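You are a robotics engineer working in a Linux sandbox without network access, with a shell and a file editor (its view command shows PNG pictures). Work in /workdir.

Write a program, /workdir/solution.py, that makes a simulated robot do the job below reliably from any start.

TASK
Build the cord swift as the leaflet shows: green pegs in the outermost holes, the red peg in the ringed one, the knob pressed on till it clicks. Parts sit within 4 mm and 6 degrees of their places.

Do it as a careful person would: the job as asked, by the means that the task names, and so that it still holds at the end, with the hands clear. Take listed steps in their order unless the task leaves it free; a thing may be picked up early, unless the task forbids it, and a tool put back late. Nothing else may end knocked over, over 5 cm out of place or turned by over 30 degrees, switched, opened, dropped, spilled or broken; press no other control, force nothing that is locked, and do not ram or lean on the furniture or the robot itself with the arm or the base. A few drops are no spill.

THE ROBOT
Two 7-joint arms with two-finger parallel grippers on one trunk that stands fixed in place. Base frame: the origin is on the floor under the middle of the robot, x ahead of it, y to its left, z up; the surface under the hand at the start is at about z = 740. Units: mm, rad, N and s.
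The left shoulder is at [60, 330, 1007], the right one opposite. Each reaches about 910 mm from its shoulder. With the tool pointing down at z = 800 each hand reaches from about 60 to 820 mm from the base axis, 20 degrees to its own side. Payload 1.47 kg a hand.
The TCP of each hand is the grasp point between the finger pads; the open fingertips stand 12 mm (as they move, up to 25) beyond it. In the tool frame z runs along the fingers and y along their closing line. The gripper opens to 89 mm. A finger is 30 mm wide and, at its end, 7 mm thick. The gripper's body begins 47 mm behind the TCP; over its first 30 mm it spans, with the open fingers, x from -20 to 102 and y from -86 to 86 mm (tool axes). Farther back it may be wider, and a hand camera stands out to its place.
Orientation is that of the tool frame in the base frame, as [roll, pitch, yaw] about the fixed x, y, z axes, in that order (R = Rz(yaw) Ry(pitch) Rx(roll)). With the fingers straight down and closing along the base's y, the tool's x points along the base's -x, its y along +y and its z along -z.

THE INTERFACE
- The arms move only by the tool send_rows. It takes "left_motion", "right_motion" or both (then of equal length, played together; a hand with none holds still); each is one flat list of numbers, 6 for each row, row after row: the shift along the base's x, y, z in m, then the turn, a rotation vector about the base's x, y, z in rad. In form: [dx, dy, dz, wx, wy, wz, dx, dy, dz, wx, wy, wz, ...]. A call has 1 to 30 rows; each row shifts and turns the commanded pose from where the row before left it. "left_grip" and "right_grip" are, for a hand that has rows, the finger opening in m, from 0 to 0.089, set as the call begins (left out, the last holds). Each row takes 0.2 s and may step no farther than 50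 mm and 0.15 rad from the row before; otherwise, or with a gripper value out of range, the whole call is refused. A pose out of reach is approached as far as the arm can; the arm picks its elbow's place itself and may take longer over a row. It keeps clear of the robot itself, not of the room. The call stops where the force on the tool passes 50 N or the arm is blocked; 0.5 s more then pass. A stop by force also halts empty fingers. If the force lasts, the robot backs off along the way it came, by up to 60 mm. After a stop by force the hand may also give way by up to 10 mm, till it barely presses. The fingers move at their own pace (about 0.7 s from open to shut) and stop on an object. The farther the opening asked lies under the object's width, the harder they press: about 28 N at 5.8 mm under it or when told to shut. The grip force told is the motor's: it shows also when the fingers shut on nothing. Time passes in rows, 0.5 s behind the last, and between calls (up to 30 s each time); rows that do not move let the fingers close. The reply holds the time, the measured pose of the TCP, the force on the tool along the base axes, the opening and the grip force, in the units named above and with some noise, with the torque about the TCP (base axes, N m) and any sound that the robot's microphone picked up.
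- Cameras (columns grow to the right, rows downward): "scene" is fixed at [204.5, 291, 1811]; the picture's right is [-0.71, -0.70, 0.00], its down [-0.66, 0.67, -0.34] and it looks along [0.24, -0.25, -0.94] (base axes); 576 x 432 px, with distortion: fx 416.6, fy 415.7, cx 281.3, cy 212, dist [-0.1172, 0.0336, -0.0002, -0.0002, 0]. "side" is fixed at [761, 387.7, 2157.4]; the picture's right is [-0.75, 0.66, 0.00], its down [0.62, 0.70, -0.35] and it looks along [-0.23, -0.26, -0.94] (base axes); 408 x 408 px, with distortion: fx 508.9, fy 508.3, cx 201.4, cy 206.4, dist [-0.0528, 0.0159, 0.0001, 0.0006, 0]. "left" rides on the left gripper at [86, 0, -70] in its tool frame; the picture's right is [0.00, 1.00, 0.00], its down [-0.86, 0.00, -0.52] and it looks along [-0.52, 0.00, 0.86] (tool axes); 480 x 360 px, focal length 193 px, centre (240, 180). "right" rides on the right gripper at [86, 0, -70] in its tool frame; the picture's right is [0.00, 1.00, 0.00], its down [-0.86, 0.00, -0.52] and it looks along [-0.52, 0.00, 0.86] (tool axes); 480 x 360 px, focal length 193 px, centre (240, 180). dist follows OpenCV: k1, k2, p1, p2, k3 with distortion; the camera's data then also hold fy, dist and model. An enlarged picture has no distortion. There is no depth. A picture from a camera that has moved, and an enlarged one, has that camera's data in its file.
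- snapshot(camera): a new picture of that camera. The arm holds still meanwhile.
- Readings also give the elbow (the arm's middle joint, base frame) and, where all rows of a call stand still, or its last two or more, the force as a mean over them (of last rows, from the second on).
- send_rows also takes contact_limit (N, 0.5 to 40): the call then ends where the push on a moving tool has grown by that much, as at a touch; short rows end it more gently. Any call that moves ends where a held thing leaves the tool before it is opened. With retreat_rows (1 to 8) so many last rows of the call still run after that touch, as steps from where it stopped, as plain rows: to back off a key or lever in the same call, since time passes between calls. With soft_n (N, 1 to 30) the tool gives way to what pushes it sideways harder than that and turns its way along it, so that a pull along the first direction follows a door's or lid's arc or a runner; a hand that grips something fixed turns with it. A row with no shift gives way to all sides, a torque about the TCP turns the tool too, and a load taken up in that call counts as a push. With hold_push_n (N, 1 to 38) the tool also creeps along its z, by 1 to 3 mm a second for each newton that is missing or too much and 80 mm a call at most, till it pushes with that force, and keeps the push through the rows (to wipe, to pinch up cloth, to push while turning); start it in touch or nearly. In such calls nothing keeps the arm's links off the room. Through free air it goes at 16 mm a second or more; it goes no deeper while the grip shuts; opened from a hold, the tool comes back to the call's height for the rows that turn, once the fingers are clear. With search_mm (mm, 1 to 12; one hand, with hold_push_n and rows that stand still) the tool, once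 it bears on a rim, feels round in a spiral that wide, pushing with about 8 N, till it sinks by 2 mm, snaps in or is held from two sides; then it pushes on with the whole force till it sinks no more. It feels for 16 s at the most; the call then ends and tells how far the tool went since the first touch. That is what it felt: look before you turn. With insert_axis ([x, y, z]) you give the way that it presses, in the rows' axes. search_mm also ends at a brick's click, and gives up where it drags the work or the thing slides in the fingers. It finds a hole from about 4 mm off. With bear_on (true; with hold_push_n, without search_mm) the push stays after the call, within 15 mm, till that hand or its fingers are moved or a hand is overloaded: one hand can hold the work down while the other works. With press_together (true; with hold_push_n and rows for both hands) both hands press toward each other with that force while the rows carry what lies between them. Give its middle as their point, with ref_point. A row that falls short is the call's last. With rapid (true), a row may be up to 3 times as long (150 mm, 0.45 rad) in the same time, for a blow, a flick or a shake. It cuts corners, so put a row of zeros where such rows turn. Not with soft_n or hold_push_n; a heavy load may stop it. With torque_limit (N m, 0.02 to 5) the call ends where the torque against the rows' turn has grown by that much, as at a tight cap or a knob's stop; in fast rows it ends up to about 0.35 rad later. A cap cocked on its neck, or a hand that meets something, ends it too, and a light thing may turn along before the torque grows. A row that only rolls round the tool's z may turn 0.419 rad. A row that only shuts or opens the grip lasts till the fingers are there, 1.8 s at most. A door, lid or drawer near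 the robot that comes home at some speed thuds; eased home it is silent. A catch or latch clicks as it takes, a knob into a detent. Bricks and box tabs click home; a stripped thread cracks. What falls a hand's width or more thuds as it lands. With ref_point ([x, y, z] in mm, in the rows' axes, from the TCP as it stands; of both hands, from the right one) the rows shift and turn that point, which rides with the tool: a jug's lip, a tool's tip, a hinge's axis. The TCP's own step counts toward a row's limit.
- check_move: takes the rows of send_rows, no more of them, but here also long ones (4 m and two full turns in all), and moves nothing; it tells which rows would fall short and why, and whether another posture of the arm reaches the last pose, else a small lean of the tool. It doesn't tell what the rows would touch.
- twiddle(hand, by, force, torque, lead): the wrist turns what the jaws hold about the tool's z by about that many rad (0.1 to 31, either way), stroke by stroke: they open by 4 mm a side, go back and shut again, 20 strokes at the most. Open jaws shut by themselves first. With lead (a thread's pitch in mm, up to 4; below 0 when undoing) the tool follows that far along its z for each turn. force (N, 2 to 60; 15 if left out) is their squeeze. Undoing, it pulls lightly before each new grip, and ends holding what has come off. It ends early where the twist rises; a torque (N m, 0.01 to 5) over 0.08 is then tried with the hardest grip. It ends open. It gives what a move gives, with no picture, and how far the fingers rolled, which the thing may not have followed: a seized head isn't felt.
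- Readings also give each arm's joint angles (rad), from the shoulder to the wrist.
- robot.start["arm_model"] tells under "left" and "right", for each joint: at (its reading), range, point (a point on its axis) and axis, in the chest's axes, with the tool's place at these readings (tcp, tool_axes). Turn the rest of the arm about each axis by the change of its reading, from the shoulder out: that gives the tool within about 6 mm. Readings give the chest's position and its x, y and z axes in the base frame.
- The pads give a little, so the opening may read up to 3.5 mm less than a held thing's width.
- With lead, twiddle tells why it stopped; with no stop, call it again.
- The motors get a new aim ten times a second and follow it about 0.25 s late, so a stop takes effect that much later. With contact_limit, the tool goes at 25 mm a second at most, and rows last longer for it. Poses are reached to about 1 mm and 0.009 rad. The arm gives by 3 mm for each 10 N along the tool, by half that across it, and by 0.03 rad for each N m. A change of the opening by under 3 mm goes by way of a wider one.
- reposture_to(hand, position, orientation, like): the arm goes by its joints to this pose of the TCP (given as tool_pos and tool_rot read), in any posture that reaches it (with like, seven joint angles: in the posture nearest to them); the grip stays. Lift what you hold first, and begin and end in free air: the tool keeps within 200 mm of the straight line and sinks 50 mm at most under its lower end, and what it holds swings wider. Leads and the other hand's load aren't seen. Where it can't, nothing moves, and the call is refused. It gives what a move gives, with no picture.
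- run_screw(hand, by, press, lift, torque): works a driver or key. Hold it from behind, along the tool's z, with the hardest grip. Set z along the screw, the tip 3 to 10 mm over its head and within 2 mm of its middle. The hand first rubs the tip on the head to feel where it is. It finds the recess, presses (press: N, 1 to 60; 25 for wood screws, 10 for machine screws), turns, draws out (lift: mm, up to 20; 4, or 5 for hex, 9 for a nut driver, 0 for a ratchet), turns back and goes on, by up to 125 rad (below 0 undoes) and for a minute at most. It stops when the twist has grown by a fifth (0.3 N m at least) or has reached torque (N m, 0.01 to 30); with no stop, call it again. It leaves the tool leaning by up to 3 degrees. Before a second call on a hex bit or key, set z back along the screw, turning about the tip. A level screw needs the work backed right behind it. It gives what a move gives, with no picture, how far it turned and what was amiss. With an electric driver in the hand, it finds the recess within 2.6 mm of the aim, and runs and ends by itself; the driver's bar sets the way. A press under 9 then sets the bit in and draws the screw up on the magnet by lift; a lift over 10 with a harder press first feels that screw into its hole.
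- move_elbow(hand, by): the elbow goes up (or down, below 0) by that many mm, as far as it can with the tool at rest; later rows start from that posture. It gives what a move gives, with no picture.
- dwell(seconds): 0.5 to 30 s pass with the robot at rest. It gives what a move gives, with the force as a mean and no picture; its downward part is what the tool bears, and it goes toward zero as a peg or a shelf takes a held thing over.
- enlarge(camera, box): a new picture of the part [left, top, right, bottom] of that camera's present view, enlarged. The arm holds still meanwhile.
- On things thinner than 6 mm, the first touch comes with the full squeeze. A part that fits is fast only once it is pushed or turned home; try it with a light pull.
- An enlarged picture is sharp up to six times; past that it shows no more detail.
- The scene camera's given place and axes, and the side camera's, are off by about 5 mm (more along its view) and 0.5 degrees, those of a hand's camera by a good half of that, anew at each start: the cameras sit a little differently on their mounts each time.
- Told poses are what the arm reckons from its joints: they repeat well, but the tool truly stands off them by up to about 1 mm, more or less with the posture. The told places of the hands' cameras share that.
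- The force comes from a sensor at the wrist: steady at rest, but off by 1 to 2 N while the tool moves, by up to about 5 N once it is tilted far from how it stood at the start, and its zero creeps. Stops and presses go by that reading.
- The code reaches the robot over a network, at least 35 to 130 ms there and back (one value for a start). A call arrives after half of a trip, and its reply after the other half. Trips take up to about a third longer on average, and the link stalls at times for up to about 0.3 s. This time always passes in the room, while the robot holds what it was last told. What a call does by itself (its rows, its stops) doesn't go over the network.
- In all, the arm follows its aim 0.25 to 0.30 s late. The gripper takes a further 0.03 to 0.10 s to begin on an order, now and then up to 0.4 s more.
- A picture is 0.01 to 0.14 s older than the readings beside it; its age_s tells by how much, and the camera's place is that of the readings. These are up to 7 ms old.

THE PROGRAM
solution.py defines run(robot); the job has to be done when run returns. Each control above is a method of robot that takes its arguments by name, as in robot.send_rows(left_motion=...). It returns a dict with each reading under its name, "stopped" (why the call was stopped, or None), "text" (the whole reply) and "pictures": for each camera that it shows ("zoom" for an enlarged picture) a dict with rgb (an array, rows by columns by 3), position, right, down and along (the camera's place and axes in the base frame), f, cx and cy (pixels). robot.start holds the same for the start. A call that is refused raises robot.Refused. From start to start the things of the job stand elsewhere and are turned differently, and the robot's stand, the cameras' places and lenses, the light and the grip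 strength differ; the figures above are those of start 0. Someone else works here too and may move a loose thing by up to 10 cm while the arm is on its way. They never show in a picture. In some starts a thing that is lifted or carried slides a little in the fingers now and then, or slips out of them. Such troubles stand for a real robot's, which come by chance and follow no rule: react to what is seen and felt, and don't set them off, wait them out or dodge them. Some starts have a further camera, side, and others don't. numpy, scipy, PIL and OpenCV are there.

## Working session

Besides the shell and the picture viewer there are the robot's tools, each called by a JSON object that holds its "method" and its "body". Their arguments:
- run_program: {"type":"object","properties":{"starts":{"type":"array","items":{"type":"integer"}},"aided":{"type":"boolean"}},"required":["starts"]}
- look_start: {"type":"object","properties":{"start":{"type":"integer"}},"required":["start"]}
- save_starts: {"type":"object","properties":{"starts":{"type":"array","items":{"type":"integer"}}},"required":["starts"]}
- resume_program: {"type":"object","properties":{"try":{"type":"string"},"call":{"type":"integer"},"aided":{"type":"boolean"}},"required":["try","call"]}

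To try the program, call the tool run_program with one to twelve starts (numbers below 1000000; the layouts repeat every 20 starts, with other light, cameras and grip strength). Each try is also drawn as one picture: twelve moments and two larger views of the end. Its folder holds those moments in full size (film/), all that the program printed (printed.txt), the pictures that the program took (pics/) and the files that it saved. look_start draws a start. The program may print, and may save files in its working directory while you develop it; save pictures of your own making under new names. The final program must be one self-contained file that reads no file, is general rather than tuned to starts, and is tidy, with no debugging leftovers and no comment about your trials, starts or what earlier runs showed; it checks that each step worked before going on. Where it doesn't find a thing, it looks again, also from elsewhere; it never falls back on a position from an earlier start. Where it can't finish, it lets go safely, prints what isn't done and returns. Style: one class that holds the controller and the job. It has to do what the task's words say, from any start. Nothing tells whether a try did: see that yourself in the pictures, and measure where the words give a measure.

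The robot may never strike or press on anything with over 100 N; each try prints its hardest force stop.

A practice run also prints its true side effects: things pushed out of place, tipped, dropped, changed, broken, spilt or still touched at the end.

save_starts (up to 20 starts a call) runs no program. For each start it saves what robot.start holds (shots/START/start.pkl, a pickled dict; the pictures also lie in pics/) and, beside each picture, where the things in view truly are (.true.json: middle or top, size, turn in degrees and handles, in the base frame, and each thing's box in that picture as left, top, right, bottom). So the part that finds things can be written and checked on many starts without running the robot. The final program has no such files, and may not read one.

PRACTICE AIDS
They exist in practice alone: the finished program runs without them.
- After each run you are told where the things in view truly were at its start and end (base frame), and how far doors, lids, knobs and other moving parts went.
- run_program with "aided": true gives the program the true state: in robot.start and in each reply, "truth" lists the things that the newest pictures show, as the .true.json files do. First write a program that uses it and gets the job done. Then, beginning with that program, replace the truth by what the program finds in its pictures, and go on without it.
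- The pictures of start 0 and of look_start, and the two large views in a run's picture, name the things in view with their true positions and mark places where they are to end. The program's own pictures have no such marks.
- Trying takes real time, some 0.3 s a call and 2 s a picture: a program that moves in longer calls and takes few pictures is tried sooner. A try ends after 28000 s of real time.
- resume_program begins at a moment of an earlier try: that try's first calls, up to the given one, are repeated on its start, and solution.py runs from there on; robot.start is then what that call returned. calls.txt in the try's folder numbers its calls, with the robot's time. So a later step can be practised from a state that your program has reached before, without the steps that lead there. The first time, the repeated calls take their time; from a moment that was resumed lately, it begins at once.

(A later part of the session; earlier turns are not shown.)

```bash
cd /workdir && cat part2.py part3.py
```

```text
# ---------------------------------------------------------------- finding things on the table

CELL = 3.0
CELLS = np.dstack(np.meshgrid(np.arange(150, 1250, CELL), np.arange(-750, 750, CELL), indexing="ij"))


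def silhouette(view, pose, solids):
    mask = np.zeros(view.rgb.shape[:2], np.uint8)
    for solid in solids:
        cv2.fillConvexPoly(mask, np.rint(hull(view, solid, pose)[1]).astype(np.int32), 1)
    return mask


def colours(view):
    """For each colour, how well every pixel matches it; and which pixels the gripper leaves free."""
    if view.colours is None:
        free = np.float32(~np.any([silhouette(view, *cover) for cover in view.covers], axis=0))
        free = cv2.erode(free, np.ones((7, 7)), borderType=cv2.BORDER_CONSTANT, borderValue=0)
        rgb = cv2.GaussianBlur(view.rgb, (0, 0), 0.6) + 4
        ahead = rgb[(free > 0) & ((np.indices(free.shape)[0] < view.centre[1]) | (view.focal > 250))]
        blue = ahead[:, 2] / ahead[:, 0]
        r, g, b = np.moveaxis(np.log(rgb / np.median(ahead[blue > 0.87 * np.percentile(blue, 92)], axis=0)), -1, 0)
        features = np.dstack([r - b, r - g, (r + g + b) / 3])
        view.colours = {"free": free}
        for name, ranges in COLOURS.items():
            low, high = np.float32(ranges).T
            inside = np.minimum(features - low, high - features) / np.float32([0.15, 0.08, 0.15])
            view.colours[name] = (inside.min(2) + 1).clip(0, 1) * free
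    return view.colours


def sample(view, image, points):
    return cv2.remap(image, project(view, points)[0].astype(np.float32), None, cv2.INTER_LINEAR)


def from_above(views, colour, height):
    """A map of where a colour lies at a height. Any view that sees the table through a cell clears it."""
    cells = np.dstack([CELLS, np.full(CELLS.shape[:2], height)])
    layers = [sample(view, np.dstack([colours(view)[name] for name in (colour, "free", "table")]), cells)
              for view in views]
    match, free, table = np.moveaxis(np.array(layers), -1, 0)
    return table.max(0) if colour == "table" else match.sum(0) / (free.sum(0) + 0.01) * (1 - table.max(0))


def footprint(pose, size, margin):
    """The cells of the map within a margin of a rectangle."""
    local = (CELLS - pose[:2, 3]) @ upright(yaw=heading(pose))[:2, :2]
    return (np.abs(local) < np.asarray(size[:2]) / 2 + margin).all(-1)


def patches(evidence, size, is_round, count):
    """The places where a patch of that length and width stands out most from its surroundings, with their scores."""
    reach = np.ceil((np.hypot(*size[:2]) / 2 + 12) / CELL)
    offsets = np.dstack(np.mgrid[-reach:reach + 1, -reach:reach + 1]) * CELL
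    yaws = [0] if is_round else np.arange(0, np.pi, 14 / size[0]) - np.pi / 2
    scores = []
    for yaw in yaws:
        along, across = np.moveaxis(np.abs(offsets @ upright(yaw=yaw)[:2, :2]), -1, 0)
        if is_round:
            along = across = np.hypot(along, across)
        along, across = along - size[0] / 2, across - size[1] / 2
        inside, sides, ends = (along < 0) & (across < 0), np.abs(across - 6) < 4, np.abs(along - 7) < 5
        if not is_round:
            sides, ends = sides & (along < 0), ends & (across < 0)
        kernel = inside / inside.sum() - 0.5 * sides / sides.sum() - 0.5 * ends / ends.sum()
        scores.append(cv2.filter2D(evidence, -1, kernel, borderType=cv2.BORDER_CONSTANT))
    best, turn = np.max(scores, axis=0), np.argmax(scores, axis=0)
    found = []
    for _ in range(count):
        cell = np.unravel_index(np.argmax(best), best.shape)
        found.append((upright(*CELLS[cell], TABLE, yaws[turn[cell]]), best[cell]))
        best[footprint(found[-1][0], size, 8)] = 0
    return found


# ---------------------------------------------------------------- finding a part that lies anyhow

def laid(form):
    """The pose of a round part on its side, with its middle over the origin and its top toward x."""
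    return upright(z=form.size[0] / 2) @ frame(turn=(0, np.pi / 2, 0)) @ inv(form.middle)


def on_side(form, pose):
    return form.is_round and lean(pose) > 0.7


def stance(form, pose):
    """The frame under the middle of a part, whether it stands or lies; it is level if the part rests flat."""
    return pose @ inv(laid(form)) if on_side(form, pose) else pose


def askew(form, pose):
    base = stance(form, pose)
    return lean(base) > 0.01 or abs(base[2, 3] - TABLE) > 1


def levelled(form, pose):
    """The same pose with the part turned about its own axis till its y is level."""
    up = pose[2, :3]
    turn = (0, 0, np.arctan2(-up[1], -up[0])) if form.is_round else (np.arctan2(-up[1], up[2]), 0, 0)
    return pose @ form.middle @ frame(turn=turn) @ inv(form.middle)


def lookalikes(form, pose):
    """The poses in which a part fills about the same room as in this one."""
    if not form.is_round:
        turns = [(k * np.pi / 2, 0, 0) for k in range(4)]
    elif form.size[2] > 1.5 * form.size[0]:
        turns = [(0, 0, 0), (0, np.pi, 0)]
    else:
        turns = [(0, 0, 0), (0, np.pi, 0), *lathe((1.0, 0), (2.1, 0), corners=5)]
    return [pose @ form.middle @ frame(turn=turn) @ inv(form.middle) for turn in turns]


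def traces(view, colour, table, things):
    """Where a view shows a colour on the table that none of the things accounts for: up to 1 for, below 0 against."""
    match = colours(view)[colour]
    pixels = np.dstack(np.indices(match.shape)[::-1])
    eye = inv(table.pose) @ view.pose
    rays = np.dstack([(pixels - view.centre) / view.focal, np.ones(match.shape)]) @ eye[:3, :3].T
    ground = eye[:2, 3] + rays[..., :2] * eye[2, 3] / np.maximum(-rays[..., 2:], 0.01)
    score = (1.5 * match - 0.5) * (np.abs(ground) < table.size / 2 - 4).all(-1)
    margin = np.ones((2 * round(view.focal / 150) + 1,) * 2)
    for name, pose in things.items():
        mask = silhouette(view, pose, SHAPES[name].solids) > 0
        alike = name == "leaflet" or mask.any() and np.percentile(match[mask], 70) > 0.4
        mask = cv2.dilate(np.uint8(mask), margin) > 0
        score[mask] = 0 if alike else np.maximum(score[mask], 0)
    return cv2.GaussianBlur(score * colours(view)["free"], (0, 0), view.focal / 300)


def hunt(form, views, table, things, places, count=3):
    """From poses scattered round some places, climbs to those in which a shape best covers the traces of its colour.
    Returns the best few that lie apart, with their scores."""
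    random = np.random.default_rng(0)
    images = [traces(view, form.colour, table, things) for view in views]
    body = (form.skin - form.middle[:3, 3]) * (1 - np.minimum(0.35, 9 / form.size))
    body = body[random.permutation(len(body))[:40]]

    def score(poses):
        points = apply(poses, body)
        sunk = np.maximum(TABLE - points[..., 2].min(1), 0)
        return np.mean([sample(*pair, points).mean(1) for pair in zip(views, images)], axis=0) - sunk / 30

    total = 30000
    middles = places[random.integers(len(places), size=total)] + random.normal(0, (15, 15, 30), (total, 3))
    heights = np.abs(middles[:, 2] - TABLE)
    middles[:, 2] = TABLE + form.size.min() / 2 + heights
    pitch = (form.size[2] > form.size[0]) * np.pi / 2 + random.normal(0, 1, total) * heights / form.size.max()
    poses = frame(middles, Rotation.from_euler("yz", np.c_[pitch, random.uniform(0, 2 * np.pi, total)]).as_rotvec())
    scores = score(poses)
    for kept, spread in zip(np.geomspace(500, 100, 90).astype(int), np.geomspace(10, 1, 90)):
        best = np.argsort(-scores)[:kept]
        poses, scores = poses[best], scores[best]
        steps = random.normal(0, spread, (kept, 6)) * (random.random((kept, 6)) < 0.5)
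        trial = poses @ frame(steps[:, :3], steps[:, 3:] * 2 / form.size.max())
        tried = score(trial)
        poses[tried > scores], scores = trial[tried > scores], np.maximum(tried, scores)
    found = []
    for i in np.argsort(-scores):
        if all(norm((poses[i] - pose @ form.middle)[:3, 3]) > 50 for pose, _ in found):
            found.append((poses[i] @ inv(form.middle), scores[i]))
    return found[:count]


# ---------------------------------------------------------------- reach and clearance

def obstacle(faces, pose):
    """The planes round a thing in the base frame; it counts as solid down to the floor."""
    planes = faces @ inv(pose)
    return np.delete(planes, np.argmin(planes[:, 2]), axis=0)


def clearances(points, obstacles):
    """For each set of points, its least distance from each obstacle."""
    planes = np.float32(obstacles).transpose(1, 0, 2)
    points = np.float32(points)
    return np.maximum.reduce([points @ plane[:, :3].T + plane[:, 3] for plane in planes]).min(-2)


def crowding(points, obstacles):
    """For each set of points, a cost for coming near the obstacles; infinite where it may touch one."""
    gaps = clearances(points + (0, 0, 3), obstacles)
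    return np.where(gaps < 1.5, np.inf, np.maximum(25 - gaps, 0) ** 2 / 150 + np.maximum(4 - gaps, 0) ** 2).sum(-1)


def strain(hand, poses, leeway=0):
    """How awkward tool poses are for an arm with its elbow up; infinite where it can't take them, or where they come
    too near the other, parked arm. With leeway, the limits are a little wider."""
    def unit(v):
        return v / norm(v, axis=-1, keepdims=True)

    def dot(a, b):
        return (a * b).sum(-1, keepdims=True)

    axis = poses[..., :3, 2]
    flange = poses[..., :3, 3] - 247 * axis - SHOULDER[hand]
    forearm = outward = unit(flange * (1, 1, 0))
    for _ in range(3):
        offset = unit(forearm - dot(forearm, axis) * axis)
        wrist = flange - 76 * offset
        reach = norm(wrist, axis=-1, keepdims=True)
        corner = np.arccos(np.clip((reach**2 + 351**2 - 298**2) / (2 * 351 * reach), -1, 1))
        slope = np.arcsin(wrist[..., 2:] / reach) - corner - 0.22
        forearm = unit(wrist * (1, 1, 0)) * np.cos(slope) + np.sin(slope) * (0, 0, 1)
    bend = np.arccos(dot(forearm, axis))
    twist = np.abs(np.arctan2(dot(offset, poses[..., :3, 1]), dot(offset, poses[..., :3, 0])))
    beside = SHOULDER[hand] + flange - PARK[hand] * (1, -1, 1)
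    apart = np.hypot(np.maximum(beside[..., :1] - 60, 0), np.maximum(beside[..., 1:2] * SIDE[hand], 0))
    cost = (np.maximum(reach - 590, 0) / 30) ** 2 + (np.maximum(0.7 - bend, 0) / 0.3) ** 2 + 0.25 * twist**2
    possible = ((reach < 640 + 5 * leeway) & (bend > 0.28 - 0.08 * leeway) & (twist < 2.2 + 0.6 * leeway)
                & (dot(offset, outward) > 0.2 - 0.2 * leeway) & (apart > 150 - 20 * leeway))
    return np.where(possible, cost + (np.maximum(220 - apart, 0) / 40) ** 2, np.inf)[..., 0]


@cache
def hand_skin(width):
    """Points all over the gripper, its camera and the wrist, in the tool frame."""
    beside = [box((76, 106), (-14, 14), (-100, -68)), box((-58, -27), (-18, 18), (-122, -85))]
    wrist = box_skin(box((-48, 48), (-52, 52), (-330, -110)), 30)
    return np.vstack([*map(box_skin, gripper_solids(width) + beside), wrist])


def pinch(x, height, tilt, width):
    """The tool pose that grips a part of that width at x, with the fingers' lowest point at a height."""
    back = 13 * np.clip(tilt / 0.6, -1, 1)
    drop = (13 - abs(back)) * abs(np.sin(tilt)) + 3.4 * (1 - np.cos(tilt))
    return tool_pose((x, 0, height + drop), 0, tilt) @ frame((back, 0, -finger_tip(width)))


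@cache
def grasps(name, sideways):
    """Tool poses on a part, by kind of grasp and by turn that leaves the part looking the same; and the kinds' costs.
    Sideways grasps are for a round part that lies on its side."""
    form = SHAPES[name]
    length, width, height = form.size
    if sideways:
        offsets = np.linspace(8 - height / 2, height / 2 - 8, 2 * int(height / 28) + 1) * (height > 28)
        kinds = [(inv(laid(form)) @ upright(yaw=end) @ pinch(x, level, tilt, width),
                  1 + abs(tilt) + (x / 35) ** 2 + (level > 0))
                 for x, tilt, end, level in product(offsets, (-0.5, -0.25, 0, 0.3, 0.55, 0.8, 1.05), (0, np.pi),
                                                    (-8, 0.5) if width < 20 else (3,))]
    else:
        offsets = [0] + [s * x for x in (20, 44, 56, 70, 90, 110, 140) for s in (1, -1) if x < length / 2 - 15]
        kinds = [(pinch(x, STEPS[name].fingers + up, tilt, width), 3 * tilt + (x / 35) ** 2 + 1.5 * (x > 0) + up / 4)
                 for x, tilt, up in product(offsets, (0, 0.15, 0.3, 0.45, 0.6, 0.8), (0, 12) if height > 50 else (0,))]
    turns = np.array([upright(yaw=yaw) for yaw in np.arange(0, 2 * np.pi, np.pi / 12 if form.is_round else np.pi)])
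    poses, costs = zip(*kinds)
    return turns @ np.array(poses)[:, None], np.array(costs)


def grasp_costs(tools, opening, obstacles, failures):
    """For each hand, what these tool poses cost; those near one at which the hand has failed cost more."""
    costs = np.array([np.maximum(strain(hand, tools), strain(hand, raised(tools, 1.5 * HOVER))) for hand in SIDE])
    roll = np.abs(tools[..., 2, 1])
    costs += np.where(roll < 0.35, 30 * roll**2, np.inf)
    for hand, pose in failures:
        costs[list(SIDE).index(hand)] += 8 * np.exp(-(((tools - pose) * (1, 1, 1, 0.015)) ** 2).sum((-1, -2)))
    usable = np.isfinite(costs).any(0)
    if usable.any():
        near = obstacles[clearances(tools[usable][:, :3, 3] * (1, 1, 0), obstacles) < 330]
        costs[:, usable] += crowding(apply(tools[usable], hand_skin(opening)), near)
    return costs


def line(hand, start, end, step=35.0, twist=0.0):
    """Tool poses along a straight line, turning the way round that keeps the wrist off its stops."""
    first = bearing(hand, start) + twist + wrap(tool_yaw(start) - bearing(hand, start) - twist)
    last = bearing(hand, end) + wrap(tool_yaw(end) - bearing(hand, end))
    slant = upright(yaw=-first) @ start
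    swing = rotation_between(slant, upright(yaw=-last) @ end)
    slant[:3, 3] = 0
    count = int(max(norm((end - start)[:3, 3]) / step, np.hypot(last - first, norm(swing)) / 0.12)) + 1
    return [upright(*(start + (end - start) * t)[:3, 3], first + (last - first) * t) @ frame(turn=swing * t) @ slant
            for t in np.arange(1, count + 1) / count]


def spots(table, spacing, turns):
    """Upright poses all over the table."""
    xs, ys = (np.arange(-size / 2 + 30, size / 2 - 30, spacing) for size in table.size)
    grid = np.array(list(product(xs, ys, turns)))
    return table.pose @ frame(grid * (1, 1, 0), grid * (0, 0, 1))


def plan(name, poses):
    """Points round a thing, let down to the floor so that only distances to the sides count."""
    return apply(poses, SHAPES[name].rim) * (1, 1, 0) + (0, 0, TABLE - 60)


def before(name, poses):
    """Those of the poses whose parts go on before this one."""
    earlier = list(STEPS)[:list(STEPS).index(name)]
    return {part: pose for part, pose in poses.items() if part in earlier}
```

```bash
cd /workdir && cat part4.py
```

```text
# ---------------------------------------------------------------- the controller and the job

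class SwiftBuilder:
    """Finds the parts with the hand cameras, plans where to build, and puts the swift together step by step.
    A step that goes wrong raises RuntimeError; the table is then surveyed again and the step tried anew."""

    def __init__(self, robot):
        self.robot = robot
        self.state = robot.start
        self.mount = {}  # how each hand's camera sits off its told pose
        self.table = None
        self.site = None  # where the pale foot is to lie
        self.pose = {}
        self.built = []
        self.handled = set()  # parts that may lie anyhow after a mishap
        self.held = None
        self.heard = ""
        self.aim = None  # the hand at work and the pose that it is bound for
        self.failures = []
        self.tries = Counter()

    # ------------------------------------------------------------ moving

    def tool(self, hand):
        pose = frame(self.state[f"{hand}_tool_pos"])
        pose[:3, :3] = Rotation.from_euler("xyz", self.state[f"{hand}_tool_rot"]).as_matrix()
        return pose

    def width(self, hand):
        return self.state[f"{hand}_width"]

    def send(self, hand, path, grip=None, **options):
        """Plays tool poses from where the tool stands; tells whether it got to the last one."""
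        if grip is not None:
            options[f"{hand}_grip"] = grip / 1000
        poses = [self.tool(hand), *path]
        rows = [np.r_[(b - a)[:3, 3] / 1000, rotation_between(a, b)] for a, b in zip(poses, path)]
        for first in range(0, len(rows), 30):
            chunk = rows[first:first + 30]
            self.state = self.robot.send_rows(**{f"{hand}_motion": np.ravel(chunk).tolist()}, **options)
            self.heard += "".join(row for row in self.state["text"].splitlines() if row.startswith("heard"))
            if self.held and self.width(self.held.hand) < self.held.width - 5:
                name, self.held = self.held.name, None
                raise RuntimeError(f"the {name} has slipped out of the fingers")
            if self.state["stopped"] or norm((self.tool(hand) - poses[first + len(chunk)])[:3, 3]) > 8:
                return False
        return True

    def move(self, hand, goal, step=35.0, grip=None):
        """Moves straight through free air."""
        for _ in range(3):
            twist = SIDE[hand] * self.state[f"{hand}_joint angles"][6]
            if self.send(hand, line(hand, self.tool(hand), goal, step, twist), grip):
                self.mind_elbow(hand)
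                return
            if "force" in (self.state["stopped"] or "") or norm(self.state[f"{hand}_ft_force"]) > 15:
                break
        raise RuntimeError(f"the {hand} arm did not get where it was sent")

    def mind_elbow(self, hand):
        """Raises an elbow that has sagged sideways, where it could meet the wall."""
        turn = bearing(hand, self.tool(hand) @ frame((0, 0, -247)))
        if abs((self.state[f"{hand}_elbow"] - SHOULDER[hand]) @ (-np.sin(turn), np.cos(turn), 0)) > 70:
            self.state = self.robot.move_elbow(hand=hand, by=80)

    def feel(self, hand, goal, limit, step=4.0):
        """Moves slowly till the tool meets a force; returns how far it stands over the goal."""
        self.send(hand, line(hand, self.tool(hand), goal, step), contact_limit=limit)
        return (self.tool(hand) - goal)[2, 3]

    def wiggle(self, hand, radius, **options):
        """Rubs round in a small circle, so that a part that bears on an edge finds its way in."""
        circle = lathe((radius, 0), corners=8)
        self.send(hand, [frame(shift) @ self.tool(hand) for shift in (*circle, circle[0], (0, 0, 0))], **options)

    def upthrust(self, hand):
        self.send(hand, [self.tool(hand)] * 3)
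        return self.state[f"{hand}_ft_force"][2]

    def grip(self, hand, width):
        self.send(hand, [self.tool(hand)] * 4, width)

    def travel(self, hand, goal, grip=None):
        """Goes to a pose by the lowest way on which the hand and its load keep well clear of everything."""
        self.aim = hand, goal
        other, = set(SIDE) - {hand}
        if norm(self.tool(other)[:3, 3] - PARK[other]) > 30:
            self.park(other)
        start = self.tool(hand)
        points = hand_skin(round(max(self.width(hand), grip or 0)))
        if self.held:
            points = np.vstack([points, apply(self.held.pose, SHAPES[self.held.name].skin)])
        obstacles = self.obstacles(self.pose)
        routes = []
        for height in np.arange(min(start[2, 3], goal[2, 3]), 1100, 25):
            a, b = (raised(pose, max(height - pose[2, 3], 0)) for pose in (start, goal))
            hub = [frame((480, 120 * SIDE[hand], max(a[2, 3], b[2, 3])) - pose[:3, 3]) @ pose for pose in (a, b)]
            for stops in ([a, b], [a, *hub, b]):
                path = np.array([a] + [pose for ends in zip(stops, stops[1:]) for pose in line(hand, *ends, 25)])
                if np.isfinite(strain(hand, path, 1)).all():
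                    routes.append((crowding(apply(path, points), obstacles).sum() + height / 100 + len(stops), stops))
        cost, stops = min(routes, key=lambda route: route[0], default=(np.inf, []))
        if not np.isfinite(cost):
            raise RuntimeError(f"there is no clear way for the {hand} hand")
        if not np.allclose(start, stops[0]):
            self.move(hand, stops[0], 20)
        for last, stop in zip(stops, [*stops[1:], goal]):
            if not np.allclose(last, stop):
                self.move(hand, stop, grip=grip)

    def park(self, hand):
        """Takes a hand up in front of its shoulder, out of the other's way."""
        pose = self.tool(hand)
        if pose[2, 3] < 950:
            self.send(hand, line(hand, pose, raised(pose, 960 - pose[2, 3]), 20))
        if norm(pose[:3, 3] - PARK[hand]) > 5:
            self.move(hand, tool_pose(PARK[hand]), grip=40)

    def unfold(self, hand):
        """Brings an arm from its start to a posture with the camera outward and the elbow over the shoulder."""
        pose, side = self.tool(hand), SIDE[hand]
        if abs(pose[1, 3]) > 400:
            turn = bearing(hand, pose)
            self.move(hand, frame((-50 * np.cos(turn), -50 * np.sin(turn), 20)) @ pose)
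            pose = upright(yaw=-turn) @ self.tool(hand)
            pose[:3, 3] = 370, 330 * side, self.tool(hand)[2, 3]
            self.move(hand, pose)
        self.move(hand, tool_pose((400, 280 * side, 1100)))
        self.move(hand, tool_pose((550, 280 * side, 1100)))
        self.state = self.robot.reposture_to(hand=hand, position=[585, 290 * side, 1100], orientation=[np.pi, 0, 0],
                                             like=[0, 0.1, 0, 1.6, 0, 1.5, 0])

    # ------------------------------------------------------------ seeing

    def look(self, hand, part=None):
        """A view from a hand's camera, or from an enlarged part of it."""
        if part is None:
            picture = self.robot.snapshot(camera=hand)["pictures"][hand]
        else:
            picture = self.robot.enlarge(camera=hand, box=part)["pictures"]["zoom"]
        pose = frame(picture["position"])
        pose[:3, :3] = Rotation.from_matrix(np.c_[picture["right"], picture["down"], picture["along"]]).as_matrix()
        return SimpleNamespace(rgb=np.float32(picture["rgb"]), pose=pose @ self.mount.get(hand, np.eye(4)),
                               focal=picture["f"], centre=np.array([picture["cx"], picture["cy"]]) - 0.5, edges={},
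                               colours=None, covers=[(self.tool(hand), gripper_solids(self.width(hand)))])

    def look_closely(self, hand, points):
        """A plain view, and an enlarged one of what lies round some points."""
        plain = self.look(hand)
        pixels, depth = project(plain, points)
        reach = 18 * plain.focal / depth[:, None]
        low, high = (pixels - reach).min(0), (pixels + reach).max(0)
        half = np.clip(((high - low) / (8, 6)).max(), 14, 40) * np.array([4, 3])
        middle = np.clip((low + high) / 2, half, plain.rgb.shape[1::-1] - half)
        return [plain, self.look(hand, [round(edge) for edge in (*middle - half, *middle + half)])]

    def calibrate(self, hand):
        """Finds how a camera really sits on its mount, from where it sees the open fingers."""
        for x, y, tilt in ((560, 270, 0.5), (600, 150, 0.5), (560, 100, 0.75)):
            self.move(hand, tool_pose((x, y * SIDE[hand], 1080), 0, tilt), grip=OPEN)
            self.grip(hand, OPEN)
            views = [self.look(hand, part) for part in ([80, 190, 200, 280], [280, 190, 400, 280])]
            tool = seen = self.tool(hand)
            for view in views:
                view.covers = [(tool, [box((-20, 20), (36 * s, 64 * s), (-60, -20)) for s in (1, -1)])]
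            basis = tool @ frame((86, 0, -70), (0, -0.8, 0)) @ frame((0, 0, 100))
            for sigma in ((4, 4, 6, FIXED, FIXED, FIXED), (1, 1, 1, 0.005, 0.005, 0.005)):
                seen, share = fit_outline(open_fingers(), seen, basis, sigma, views, [])
            if share > 0.7:
                self.mount[hand] = inv(views[0].pose) @ tool @ inv(seen) @ views[0].pose
                return
        raise RuntimeError(f"the {hand} camera could not be calibrated")

    def tour(self, points=None):
        """Views of the table from both hands, enlarged round some points if there are any. After each failure they
        are taken from a little elsewhere."""
        aside = 45 * (len(self.failures) % 3)
        views = []
        for hand, side in SIDE.items():
            for x, y, tilt in ((410 + aside, 300, 0), (590, 285 - aside, 0.55), (540 - aside, 50, 0.25)):
                self.move(hand, tool_pose((x, y * side, 1090), 0, tilt), grip=OPEN)
                views.append(self.look(hand) if points is None else self.look_closely(hand, points)[1])
            self.park(hand)
        return views

    def covers(self, without=()):
        return [(pose, SHAPES[name].solids) for name, pose in self.pose.items()
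                if name not in without and name != "leaflet"]

    def fit(self, name, pose, views, spread, loose=FIXED):
        """Fits a part's outline from a pose that may be off by spread in plan and by loose in height."""
        form = SHAPES[name]
        base = stance(form, pose)
        x, y, z = np.ptp(apply(inv(base) @ pose, form.corners), axis=0) / 2
        sigma = spread, spread, loose, loose / max(y, z), loose / max(x, z), spread / max(x, y)
        return fit_outline(form, pose, base, sigma, views, self.covers([name]))

    def track(self, support, views, spread=4.0, turn=0.03):
        """Fits the feet or the arms anew as one cross; the rest moves along. Returns the outline's share found."""
        cross = [name for name in self.built if name.split()[-1] == support.split()[-1]]
        was = self.pose[support]
        local = {name: inv(was) @ self.pose[name] for name in cross}
        form = shape([apply(local[name], solid) for name in cross for solid in SHAPES[name].solids],
                     lines=[ring(apply(local[name], edge.corners), 1) for name in cross
                            for edge in SHAPES[name].lines if edge.facing > 0 and edge.window is None])
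        riders = [name for name in self.built if list(STEPS).index(name) >= list(STEPS).index(cross[0])]
        pose, share = fit_outline(form, was, was, (spread, spread, FIXED, FIXED, FIXED, turn), views,
                                  self.covers(cross))
        for name in self.built if share > 0.35 else ():
            self.pose[name] = (pose @ inv(was) if name in riders else frame((pose - was)[:3, 3])) @ self.pose[name]
        return share

    # ------------------------------------------------------------ surveying

    def survey(self):
        """Looks over the whole table, checks what is built, and finds everything else."""
        views = self.tour()
        if len(self.built) < 2:
            self.built, self.site = [], None
        for name, spread, turn in (("pale foot", 8, 0.06), ("pale arm", 3, 0.25)):
            if name in self.built:
                self.track(name, views, spread, turn)
        for name in ("knob", *PEGS):
            if name in self.built and self.fit(name, self.pose[name], views, 2)[1] < 0.3:
                self.built.remove(name)
        self.find_all(views)
        for name in self.to_do():
            if name in self.handled or name not in self.pose:
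                self.search(name, views)

    def find_all(self, views):
        """Finds the table, the leaflet, the block and the parts that lie flat."""
        top = cv2.morphologyEx(np.uint8(from_above(views, "table", TABLE) > 0.5), cv2.MORPH_OPEN, np.ones((5, 5)))
        if self.table is None:
            _, labels, stats, _ = cv2.connectedComponentsWithStats(top)
            middle, size, angle = cv2.minAreaRect(np.float32(CELLS[labels == 1 + np.argmax(stats[1:, 4])]))
            quarters = round(angle / 90)
            self.table = SimpleNamespace(pose=upright(*middle, TABLE, np.radians(angle - 90 * quarters)),
                                         size=np.roll(size, quarters))
        unclaimed = footprint(self.table.pose, self.table.size, 0)
        block = self.pose.get("block")
        self.pose = {name: pose for name, pose in self.pose.items() if name in (*self.built, "leaflet")}
        strip = from_above(views, "white", TABLE + 4) * np.roll(top, 15, axis=0) * unclaimed
        (front, score), = patches(strip, (420, 15 * CELL), False, 1)
        if score > 0.3:
            self.pose["leaflet"] = front @ upright(yaw=-np.pi / 2 * np.sign(heading(front))) @ upright(74)
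        for name in sorted(("pale foot", "dark foot", "pale arm", "dark arm", "block", "spacer", "collar", "knob"),
                           key=self.handled.__contains__):
            for known, pose in self.pose.items():
                unclaimed &= ~footprint(pose, SHAPES[known].size, 3)
            if name not in self.built:
                self.find(name, views, unclaimed)
        if "dark arm" in self.pose and "dark arm" not in self.built:
            self.turn_toward("dark arm", views, "red", 80, 20)
        if "block" in self.pose:
            if block is None:
                self.turn_toward("block", views, "green", -120, 90)
            elif self.pose["block"][:3, 0] @ block[:3, 0] < 0:
                self.pose["block"] = self.pose["block"] @ upright(yaw=np.pi)
            for name, x in IN_BLOCK.items():
                self.pose.setdefault(name, self.pose["block"] @ upright(x, 0, 8))

    def find(self, name, views, unclaimed):
        """Finds a thing that lies flat by its colour and size, then by its outline."""
        form = SHAPES[name]
        evidence = from_above(views, form.colour, TABLE + form.size[2] / 2) * unclaimed
        best = 0.1
        for pose, score in patches(evidence, form.size, form.is_round, 2):
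            if score > 0.3:
                pose, share = self.fit(name, pose, views, 3)
< truncated lines 273-372 >
        local = self.goals(upright())
        holes = apply(sites, np.array([local[name][:3, 3] for name in GREEN_PEGS]))
        spans = {hand: norm((sites[:, :3, 3] - SHOULDER[hand])[:, :2], axis=-1) for hand in SIDE}
        peg_hand = min(SIDE, key=lambda hand: norm(self.pose["block"][:3, 3] - SHOULDER[hand]))
        farthest = norm((holes - SHOULDER[peg_hand])[..., :2], axis=-1).max(1)
        keep = (np.maximum(*spans.values()) < 760) & (farthest < 800)
        costs = (sum(np.maximum(span - 600, 0) ** 2 for span in spans.values()) + np.maximum(farthest - 680, 0) ** 2)
        costs = costs / 5000 + 1.5 * (np.arange(len(sites)) > 0)
        sites, costs = sites[keep], costs[keep]
        feet, arms = (np.hstack([plan(name, sites @ local[name]) for name in STEPS if kind in name])
                      for kind in ("foot", "arm"))
        fixed = self.obstacles({name: self.pose[name] for name in ("leaflet", "block") if name in self.pose})[1:]
        gaps = [self.on_table(feet), clearances(arms, fixed).min(1)]
        costs += sum(np.where(gap < 20, np.inf, np.maximum(60 - gap, 0) ** 2 / 800) for gap in gaps)
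        goals = self.goals(upright(z=TABLE))
        room = {name: self.elbow_room(name, upright(z=TABLE) @ inv(sites) @ self.pose[name], goals)
                for name in self.loose()}
        for name, gap in room.items():
            costs += np.where(gap < ROOM, 4 if SHAPES[name].is_round else 6, np.maximum(50 - gap, 0) ** 2 / 500)
        best = (np.inf, None)
        for i in np.argsort(costs)[:25]:
            if costs[i] < best[0]:
                cost = costs[i] + self.rehearse(sites[i], [name for name, gap in room.items() if gap[i] < ROOM])
                best = min(best, (cost, sites[i]), key=lambda entry: entry[0])
        if best[1] is None:
            raise RuntimeError("there is no room to build")
        self.site = best[1]

    def rehearse(self, site, in_the_way):
        """What the grasps of all steps would cost at a site."""
        scene = {name: pose for name, pose in self.pose.items() if name not in in_the_way}
        total = 0.0
        for name, goal in self.goals(site).items():
            if name in scene and not np.allclose(scene[name], goal):
                grasp = self.choose_grasp(name, scene, goal)
                total += 0.3 * grasp.cost if grasp else 100 if name in IN_BLOCK else 8
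            scene[name] = goal
        return total

    def free_spot(self, name):
        """A place near by where a part is out of the way, and from which it can be put on the swift."""
        form, goals = SHAPES[name], self.goals(self.site)
        if name in IN_BLOCK:
            places = spots(self.table, 30, np.arange(0, 2 * np.pi, np.pi / 6)) @ laid(form)
        else:
            places = spots(self.table, 20, [0] if form.is_round else np.arange(0, np.pi, np.pi / 12))
        points = plan(name, places)
        others = clearances(points, self.obstacles(self.pose, without=name)[1:]).min(1)
        gap = np.minimum.reduce([others, self.elbow_room(name, places, goals) - 10, self.on_table(points) + 10])
        far = np.min([norm((places[:, :3, 3] - shoulder)[:, :2], axis=-1) for shoulder in SHOULDER.values()], axis=0)
        costs = (np.where(gap < 22, np.inf, np.maximum(60 - gap, 0) ** 2 / 300) + np.maximum(far - 620, 0) ** 2 / 3000
                 + norm((places - self.pose[name])[:, :3, 3], axis=-1) / 200)
        options = []
        for i in np.argsort(costs)[:min(np.isfinite(costs).sum(), 150)]:
            if (there := self.choose_grasp(name, self.pose, places[i])) and (onward := self.choose_grasp(
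                    name, {**self.pose, **before(name, goals), name: places[i]}, goals[name])):
                options.append((costs[i] + 0.3 * (there.cost + onward.cost), i))
                if len(options) == 12:
                    break
        if not options:
            raise RuntimeError(f"there is no free place for the {name}")
        return places[min(options)[1]]

    # ------------------------------------------------------------ handling

    def grab(self, name, grasp):
        """Looks at a part from close by and shuts the fingers on it. Gives up if it lies the other way round."""
        hand, form, pose = grasp.hand, SHAPES[name], self.pose[name]
        self.handled.add(name)
        goal = pose @ grasp.take
        standing = name in IN_BLOCK and not on_side(form, pose)
        self.travel(hand, raised(goal, max(HOVER, (900 - goal[2, 3]) * standing)), grasp.opening)
        views = self.look_closely(hand, apply(pose, box((0,), (0,), (form.size[2] / 2 * standing, form.size[2]))))
        poses = lookalikes(form, pose) if name in IN_BLOCK and not standing else [pose]
        part, share = max((self.fit(name, pose, views, 3, 0.7 if askew(form, pose) else FIXED) for pose in poses),
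                          key=lambda fit: fit[1])
        if share < 0.5:
            raise RuntimeError(f"the {name} is not where it was")
        if part[:3, 2] @ pose[:3, 2] < 0:
            self.pose[name] = levelled(form, part)
            return False
        self.pose[name] = part
        self.aim = hand, goal
        goal[:3, :3] = (upright(yaw=wrap(tool_yaw(part @ grasp.take) - tool_yaw(goal))) @ goal)[:3, :3]
        goal[:3, 3] = (part @ grasp.take)[:3, 3]
        self.move(hand, raised(goal, 45))
        for height in (8, 0):
            if self.feel(hand, raised(goal, height), 4) > 3:
                raise RuntimeError(f"the fingers met something over the {name}")
        self.grip(hand, 0)
        if not form.size[1] - 5 < self.width(hand) < form.size[1] + 3:
            self.grip(hand, grasp.opening)
            raise RuntimeError(f"the fingers did not get hold of the {name}")
        off = (inv(self.tool(hand)) @ goal)[:3, 3] * (1, 0, 1)
        self.held = SimpleNamespace(hand=hand, name=name, pose=frame(off) @ inv(grasp.take), width=self.width(hand),
                                    opening=grasp.opening, origin=self.pose.pop(name), depth=20 * standing)
        return True

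    def look_at_load(self, target):
        """Finds how the held part sits in the fingers; returns the views, in which it now counts as a cover."""
        held, tool = self.held, self.tool(self.held.hand)
        form, pose = SHAPES[held.name], tool @ held.pose
        views = self.look_closely(held.hand, np.vstack([target, apply(pose, box((0,), (0,), (0, 20)))]))
        basis = upright(*(tool @ frame((0, 0, 15)))[:3, 3], tool_yaw(tool))
        best = 0.4
        for slide, turn in [(0, 0.03), (2, 0.12), *((slide, 0.04) for slide in range(7, int(min(form.size[2], 40)), 7))]:
            seen, share = fit_outline(form, raised(pose, -slide), basis, (2, 0.3, 2.5, 0.004, turn, 0.004), views, [])
            score = share - 0.003 * abs((seen - pose)[2, 3]) - 0.2 * norm(rotation_between(pose, seen))
            if score > best:
                best, held.pose = score, inv(tool) @ seen
        for view in views:
            view.covers.append((tool @ held.pose, form.solids))
        return views

    def press(self, goal):
        """Pushes the held part down onto its seat, which the tool reaches at the goal; tells whether it got there."""
        hand, name = self.held.hand, self.held.name
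        self.heard = ""
        push = 15 if name == "knob" else 3.5
        short = self.feel(hand, raised(goal, -3), push) - 3
        for radius in (1.2, 2.2):
            if short > 2 and "snap" not in self.heard:
                self.wiggle(hand, radius, hold_push_n=4, insert_axis=[0, 0, -1])
                short = self.feel(hand, raised(goal, -3), push) - 3
        return "snap" in self.heard or short < (1 if name == "knob" else 4.5)

    def slip_in(self, goal):
        """Lets the held peg into its hole with next to no push, which would tip the arms; tells whether it is in."""
        hand = self.held.hand
        free = self.upthrust(hand)
        self.feel(hand, raised(goal, 4), 2.5, 2.5)
        for radius in (1.2, 2.2):
            if self.upthrust(hand) > free + 0.6:
                self.wiggle(hand, radius)
        return self.feel(hand, raised(goal, 1), 2.5, 1.5) < 2.5 and self.upthrust(hand) < free + 1.5

    def leave(self, place, support=None, lead=0):
        """Lifts the held part, carries it and sets it down. place is its pose on the support, or in the base frame;
        lead is how far it slides in there."""
        hand, name = self.held.hand, self.held.name

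        def goal(height):
            return raised((self.pose[support] if support else np.eye(4)) @ place @ inv(self.held.pose), height)

        self.move(hand, raised(self.tool(hand), HOVER), 10)
        for _ in range(3):
            self.travel(hand, goal(lead + (40 if name in IN_BLOCK else 30)))
            views = self.look_at_load((goal(lead) @ self.held.pose)[:3, 3])
            if support:
                if self.track(support, views) < 0.45 and self.track(support, views, 10, 0.1) < 0.45:
                    raise RuntimeError(f"the {support} is not where it was")
                self.pose[support] = self.fit(support, self.pose[support], views, 0.8)[0]
            if all(self.feel(hand, goal(lead + height), 3.5) < 4 for height in (12, 6, 1.5)) and (
                    self.seat(goal(0)) if lead else self.feel(hand, goal(-3), 3.5) < 9):
                self.let_go(goal(0) @ self.held.pose)
                return
            self.move(hand, raised(self.tool(hand), 15 + max((goal(lead) - self.tool(hand))[2, 3], 0)), 10)
        raise RuntimeError(f"the {name} does not go into its place")

    def seat(self, goal):
        on_arms = self.held.name in PEGS and (goal @ self.held.pose)[2, 3] > TABLE + 30
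        return self.slip_in(goal) if on_arms else self.press(goal)

    def let_go(self, pose):
        """Opens the fingers, lifts the hand, and makes sure that the part has stayed at the pose."""
        held, self.held = self.held, None
        hand, name, form = held.hand, held.name, SHAPES[held.name]
        self.pose[name] = pose
        self.grip(hand, held.opening)
        self.move(hand, raised(self.tool(hand), HOVER), 12)
        views = self.look_closely(hand, apply(pose, box((0,), (0,), (0, form.size[2]))))
        seen, share = self.fit(name, pose, views, 4 if on_side(form, pose) else 1.5, 2 if name in PEGS else FIXED)
        if share < 0.45 or abs((seen - pose)[2, 3]) > 4:
            raise RuntimeError(f"the {name} has not stayed where it was put")
        self.pose[name] = self.settled(name, seen, views) if on_side(form, pose) else upright(
            *seen[:2, 3], pose[2, 3], heading(seen))

    def shift(self, name, spot):
        """Moves a part to a spot on the table."""
        grasp = self.choose_grasp(name, self.pose, spot)
        if grasp is None:
            raise RuntimeError(f"the {name} cannot be gripped")
        if self.grab(name, grasp):
            self.leave(spot @ grasp.leave @ inv(grasp.take))
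            if name not in IN_BLOCK:
                self.handled.remove(name)

    def stand_clear(self):
        """Puts what is held back, or else sets it down where it is, and takes both hands away."""
        try:
            if self.held:
                self.leave(self.held.origin, lead=self.held.depth)
        except (RuntimeError, self.robot.Refused) as trouble:
            print(f"Trouble: {trouble}")
        if self.held:
            held, self.held = self.held, None
            self.feel(held.hand, raised(self.tool(held.hand), TABLE - self.tool(held.hand)[2, 3]), 3)
            self.grip(held.hand, held.opening)
        for hand in sorted(self.mount, key=lambda hand: self.tool(hand)[2, 3]):
            self.park(hand)

    # ------------------------------------------------------------ the job

    def to_do(self):
        """The steps that are left, up to one that has to be given up; of the pegs, each is given up by itself."""
        steps = []
        for name in STEPS:
            if name not in self.built and self.tries[name] < PATIENCE:
                steps.append(name)
            elif name not in self.built and name not in PEGS:
                break
        return steps

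    def advance(self, name):
        """Puts a part on, or first moves one that is in the way or lies where it can't be taken from."""
        self.tries[name] += 1
        for needed in (name, *["block"] * (self.site is None)):
            if needed not in self.pose:
                self.tries[name] += 2
                raise RuntimeError(f"the {needed} was not found")
        if self.site is None:
            self.choose_site()
        form, step, goals = SHAPES[name], STEPS[name], self.goals(self.site)
        standing = {part: goals[part] for part in [*self.built, name]}
        for part in sorted(self.loose(), key=lambda part: -self.pose[part][2, 3]):
            if part != name and (askew(SHAPES[part], self.pose[part])
                                 or self.elbow_room(part, self.pose[part], standing) < ROOM - 6):
                self.shift(part, self.free_spot(part))
                return
        off = inv(goals[name]) @ self.pose[name]
        over_place = (norm(off[:2, 3]) < 5 and off[2, 3] < step.lead + 2 and lean(off) < 0.15
                      and (form.is_round or abs(off[1, 0]) < 0.1))
        if step.support == "site":
            if not over_place:
                self.shift(name, self.site)
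                return
        elif not (grasp := self.choose_grasp(name, self.pose, goals[name])):
            self.shift(name, self.free_spot(name))
            return
        elif not self.grab(name, grasp):
            return
        elif over_place and self.seat(raised(self.tool(grasp.hand), -off[2, 3])):
            self.let_go(goals[name] @ upright(yaw=heading(off)))
        else:
            self.leave(step.place @ grasp.leave @ inv(grasp.take), step.support, step.lead)
        self.built.append(name)
        if "pop" in self.heard and "knob" in self.built[:-1]:
            self.heard = ""
            self.built.remove("knob")
            raise RuntimeError("the knob has come off")

    def run(self):
        for _ in range(30):
            try:
                self.stand_clear()
                for hand in SIDE:
                    if hand not in self.mount:
                        self.unfold(hand)
                        self.calibrate(hand)
                        self.park(hand)
                self.survey()
                if not self.to_do():
                    break
                while self.to_do():
                    self.advance(self.to_do()[0])
            except (RuntimeError, self.robot.Refused) as trouble:
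                print(f"Trouble: {trouble}")
                self.failures += [self.aim] if self.aim else []
        missing = [name for name in STEPS if name not in self.built]
        print(f"Not put on: {', '.join(missing)}." if missing else "The swift is built.")


def run(robot):
    SwiftBuilder(robot).run()
```

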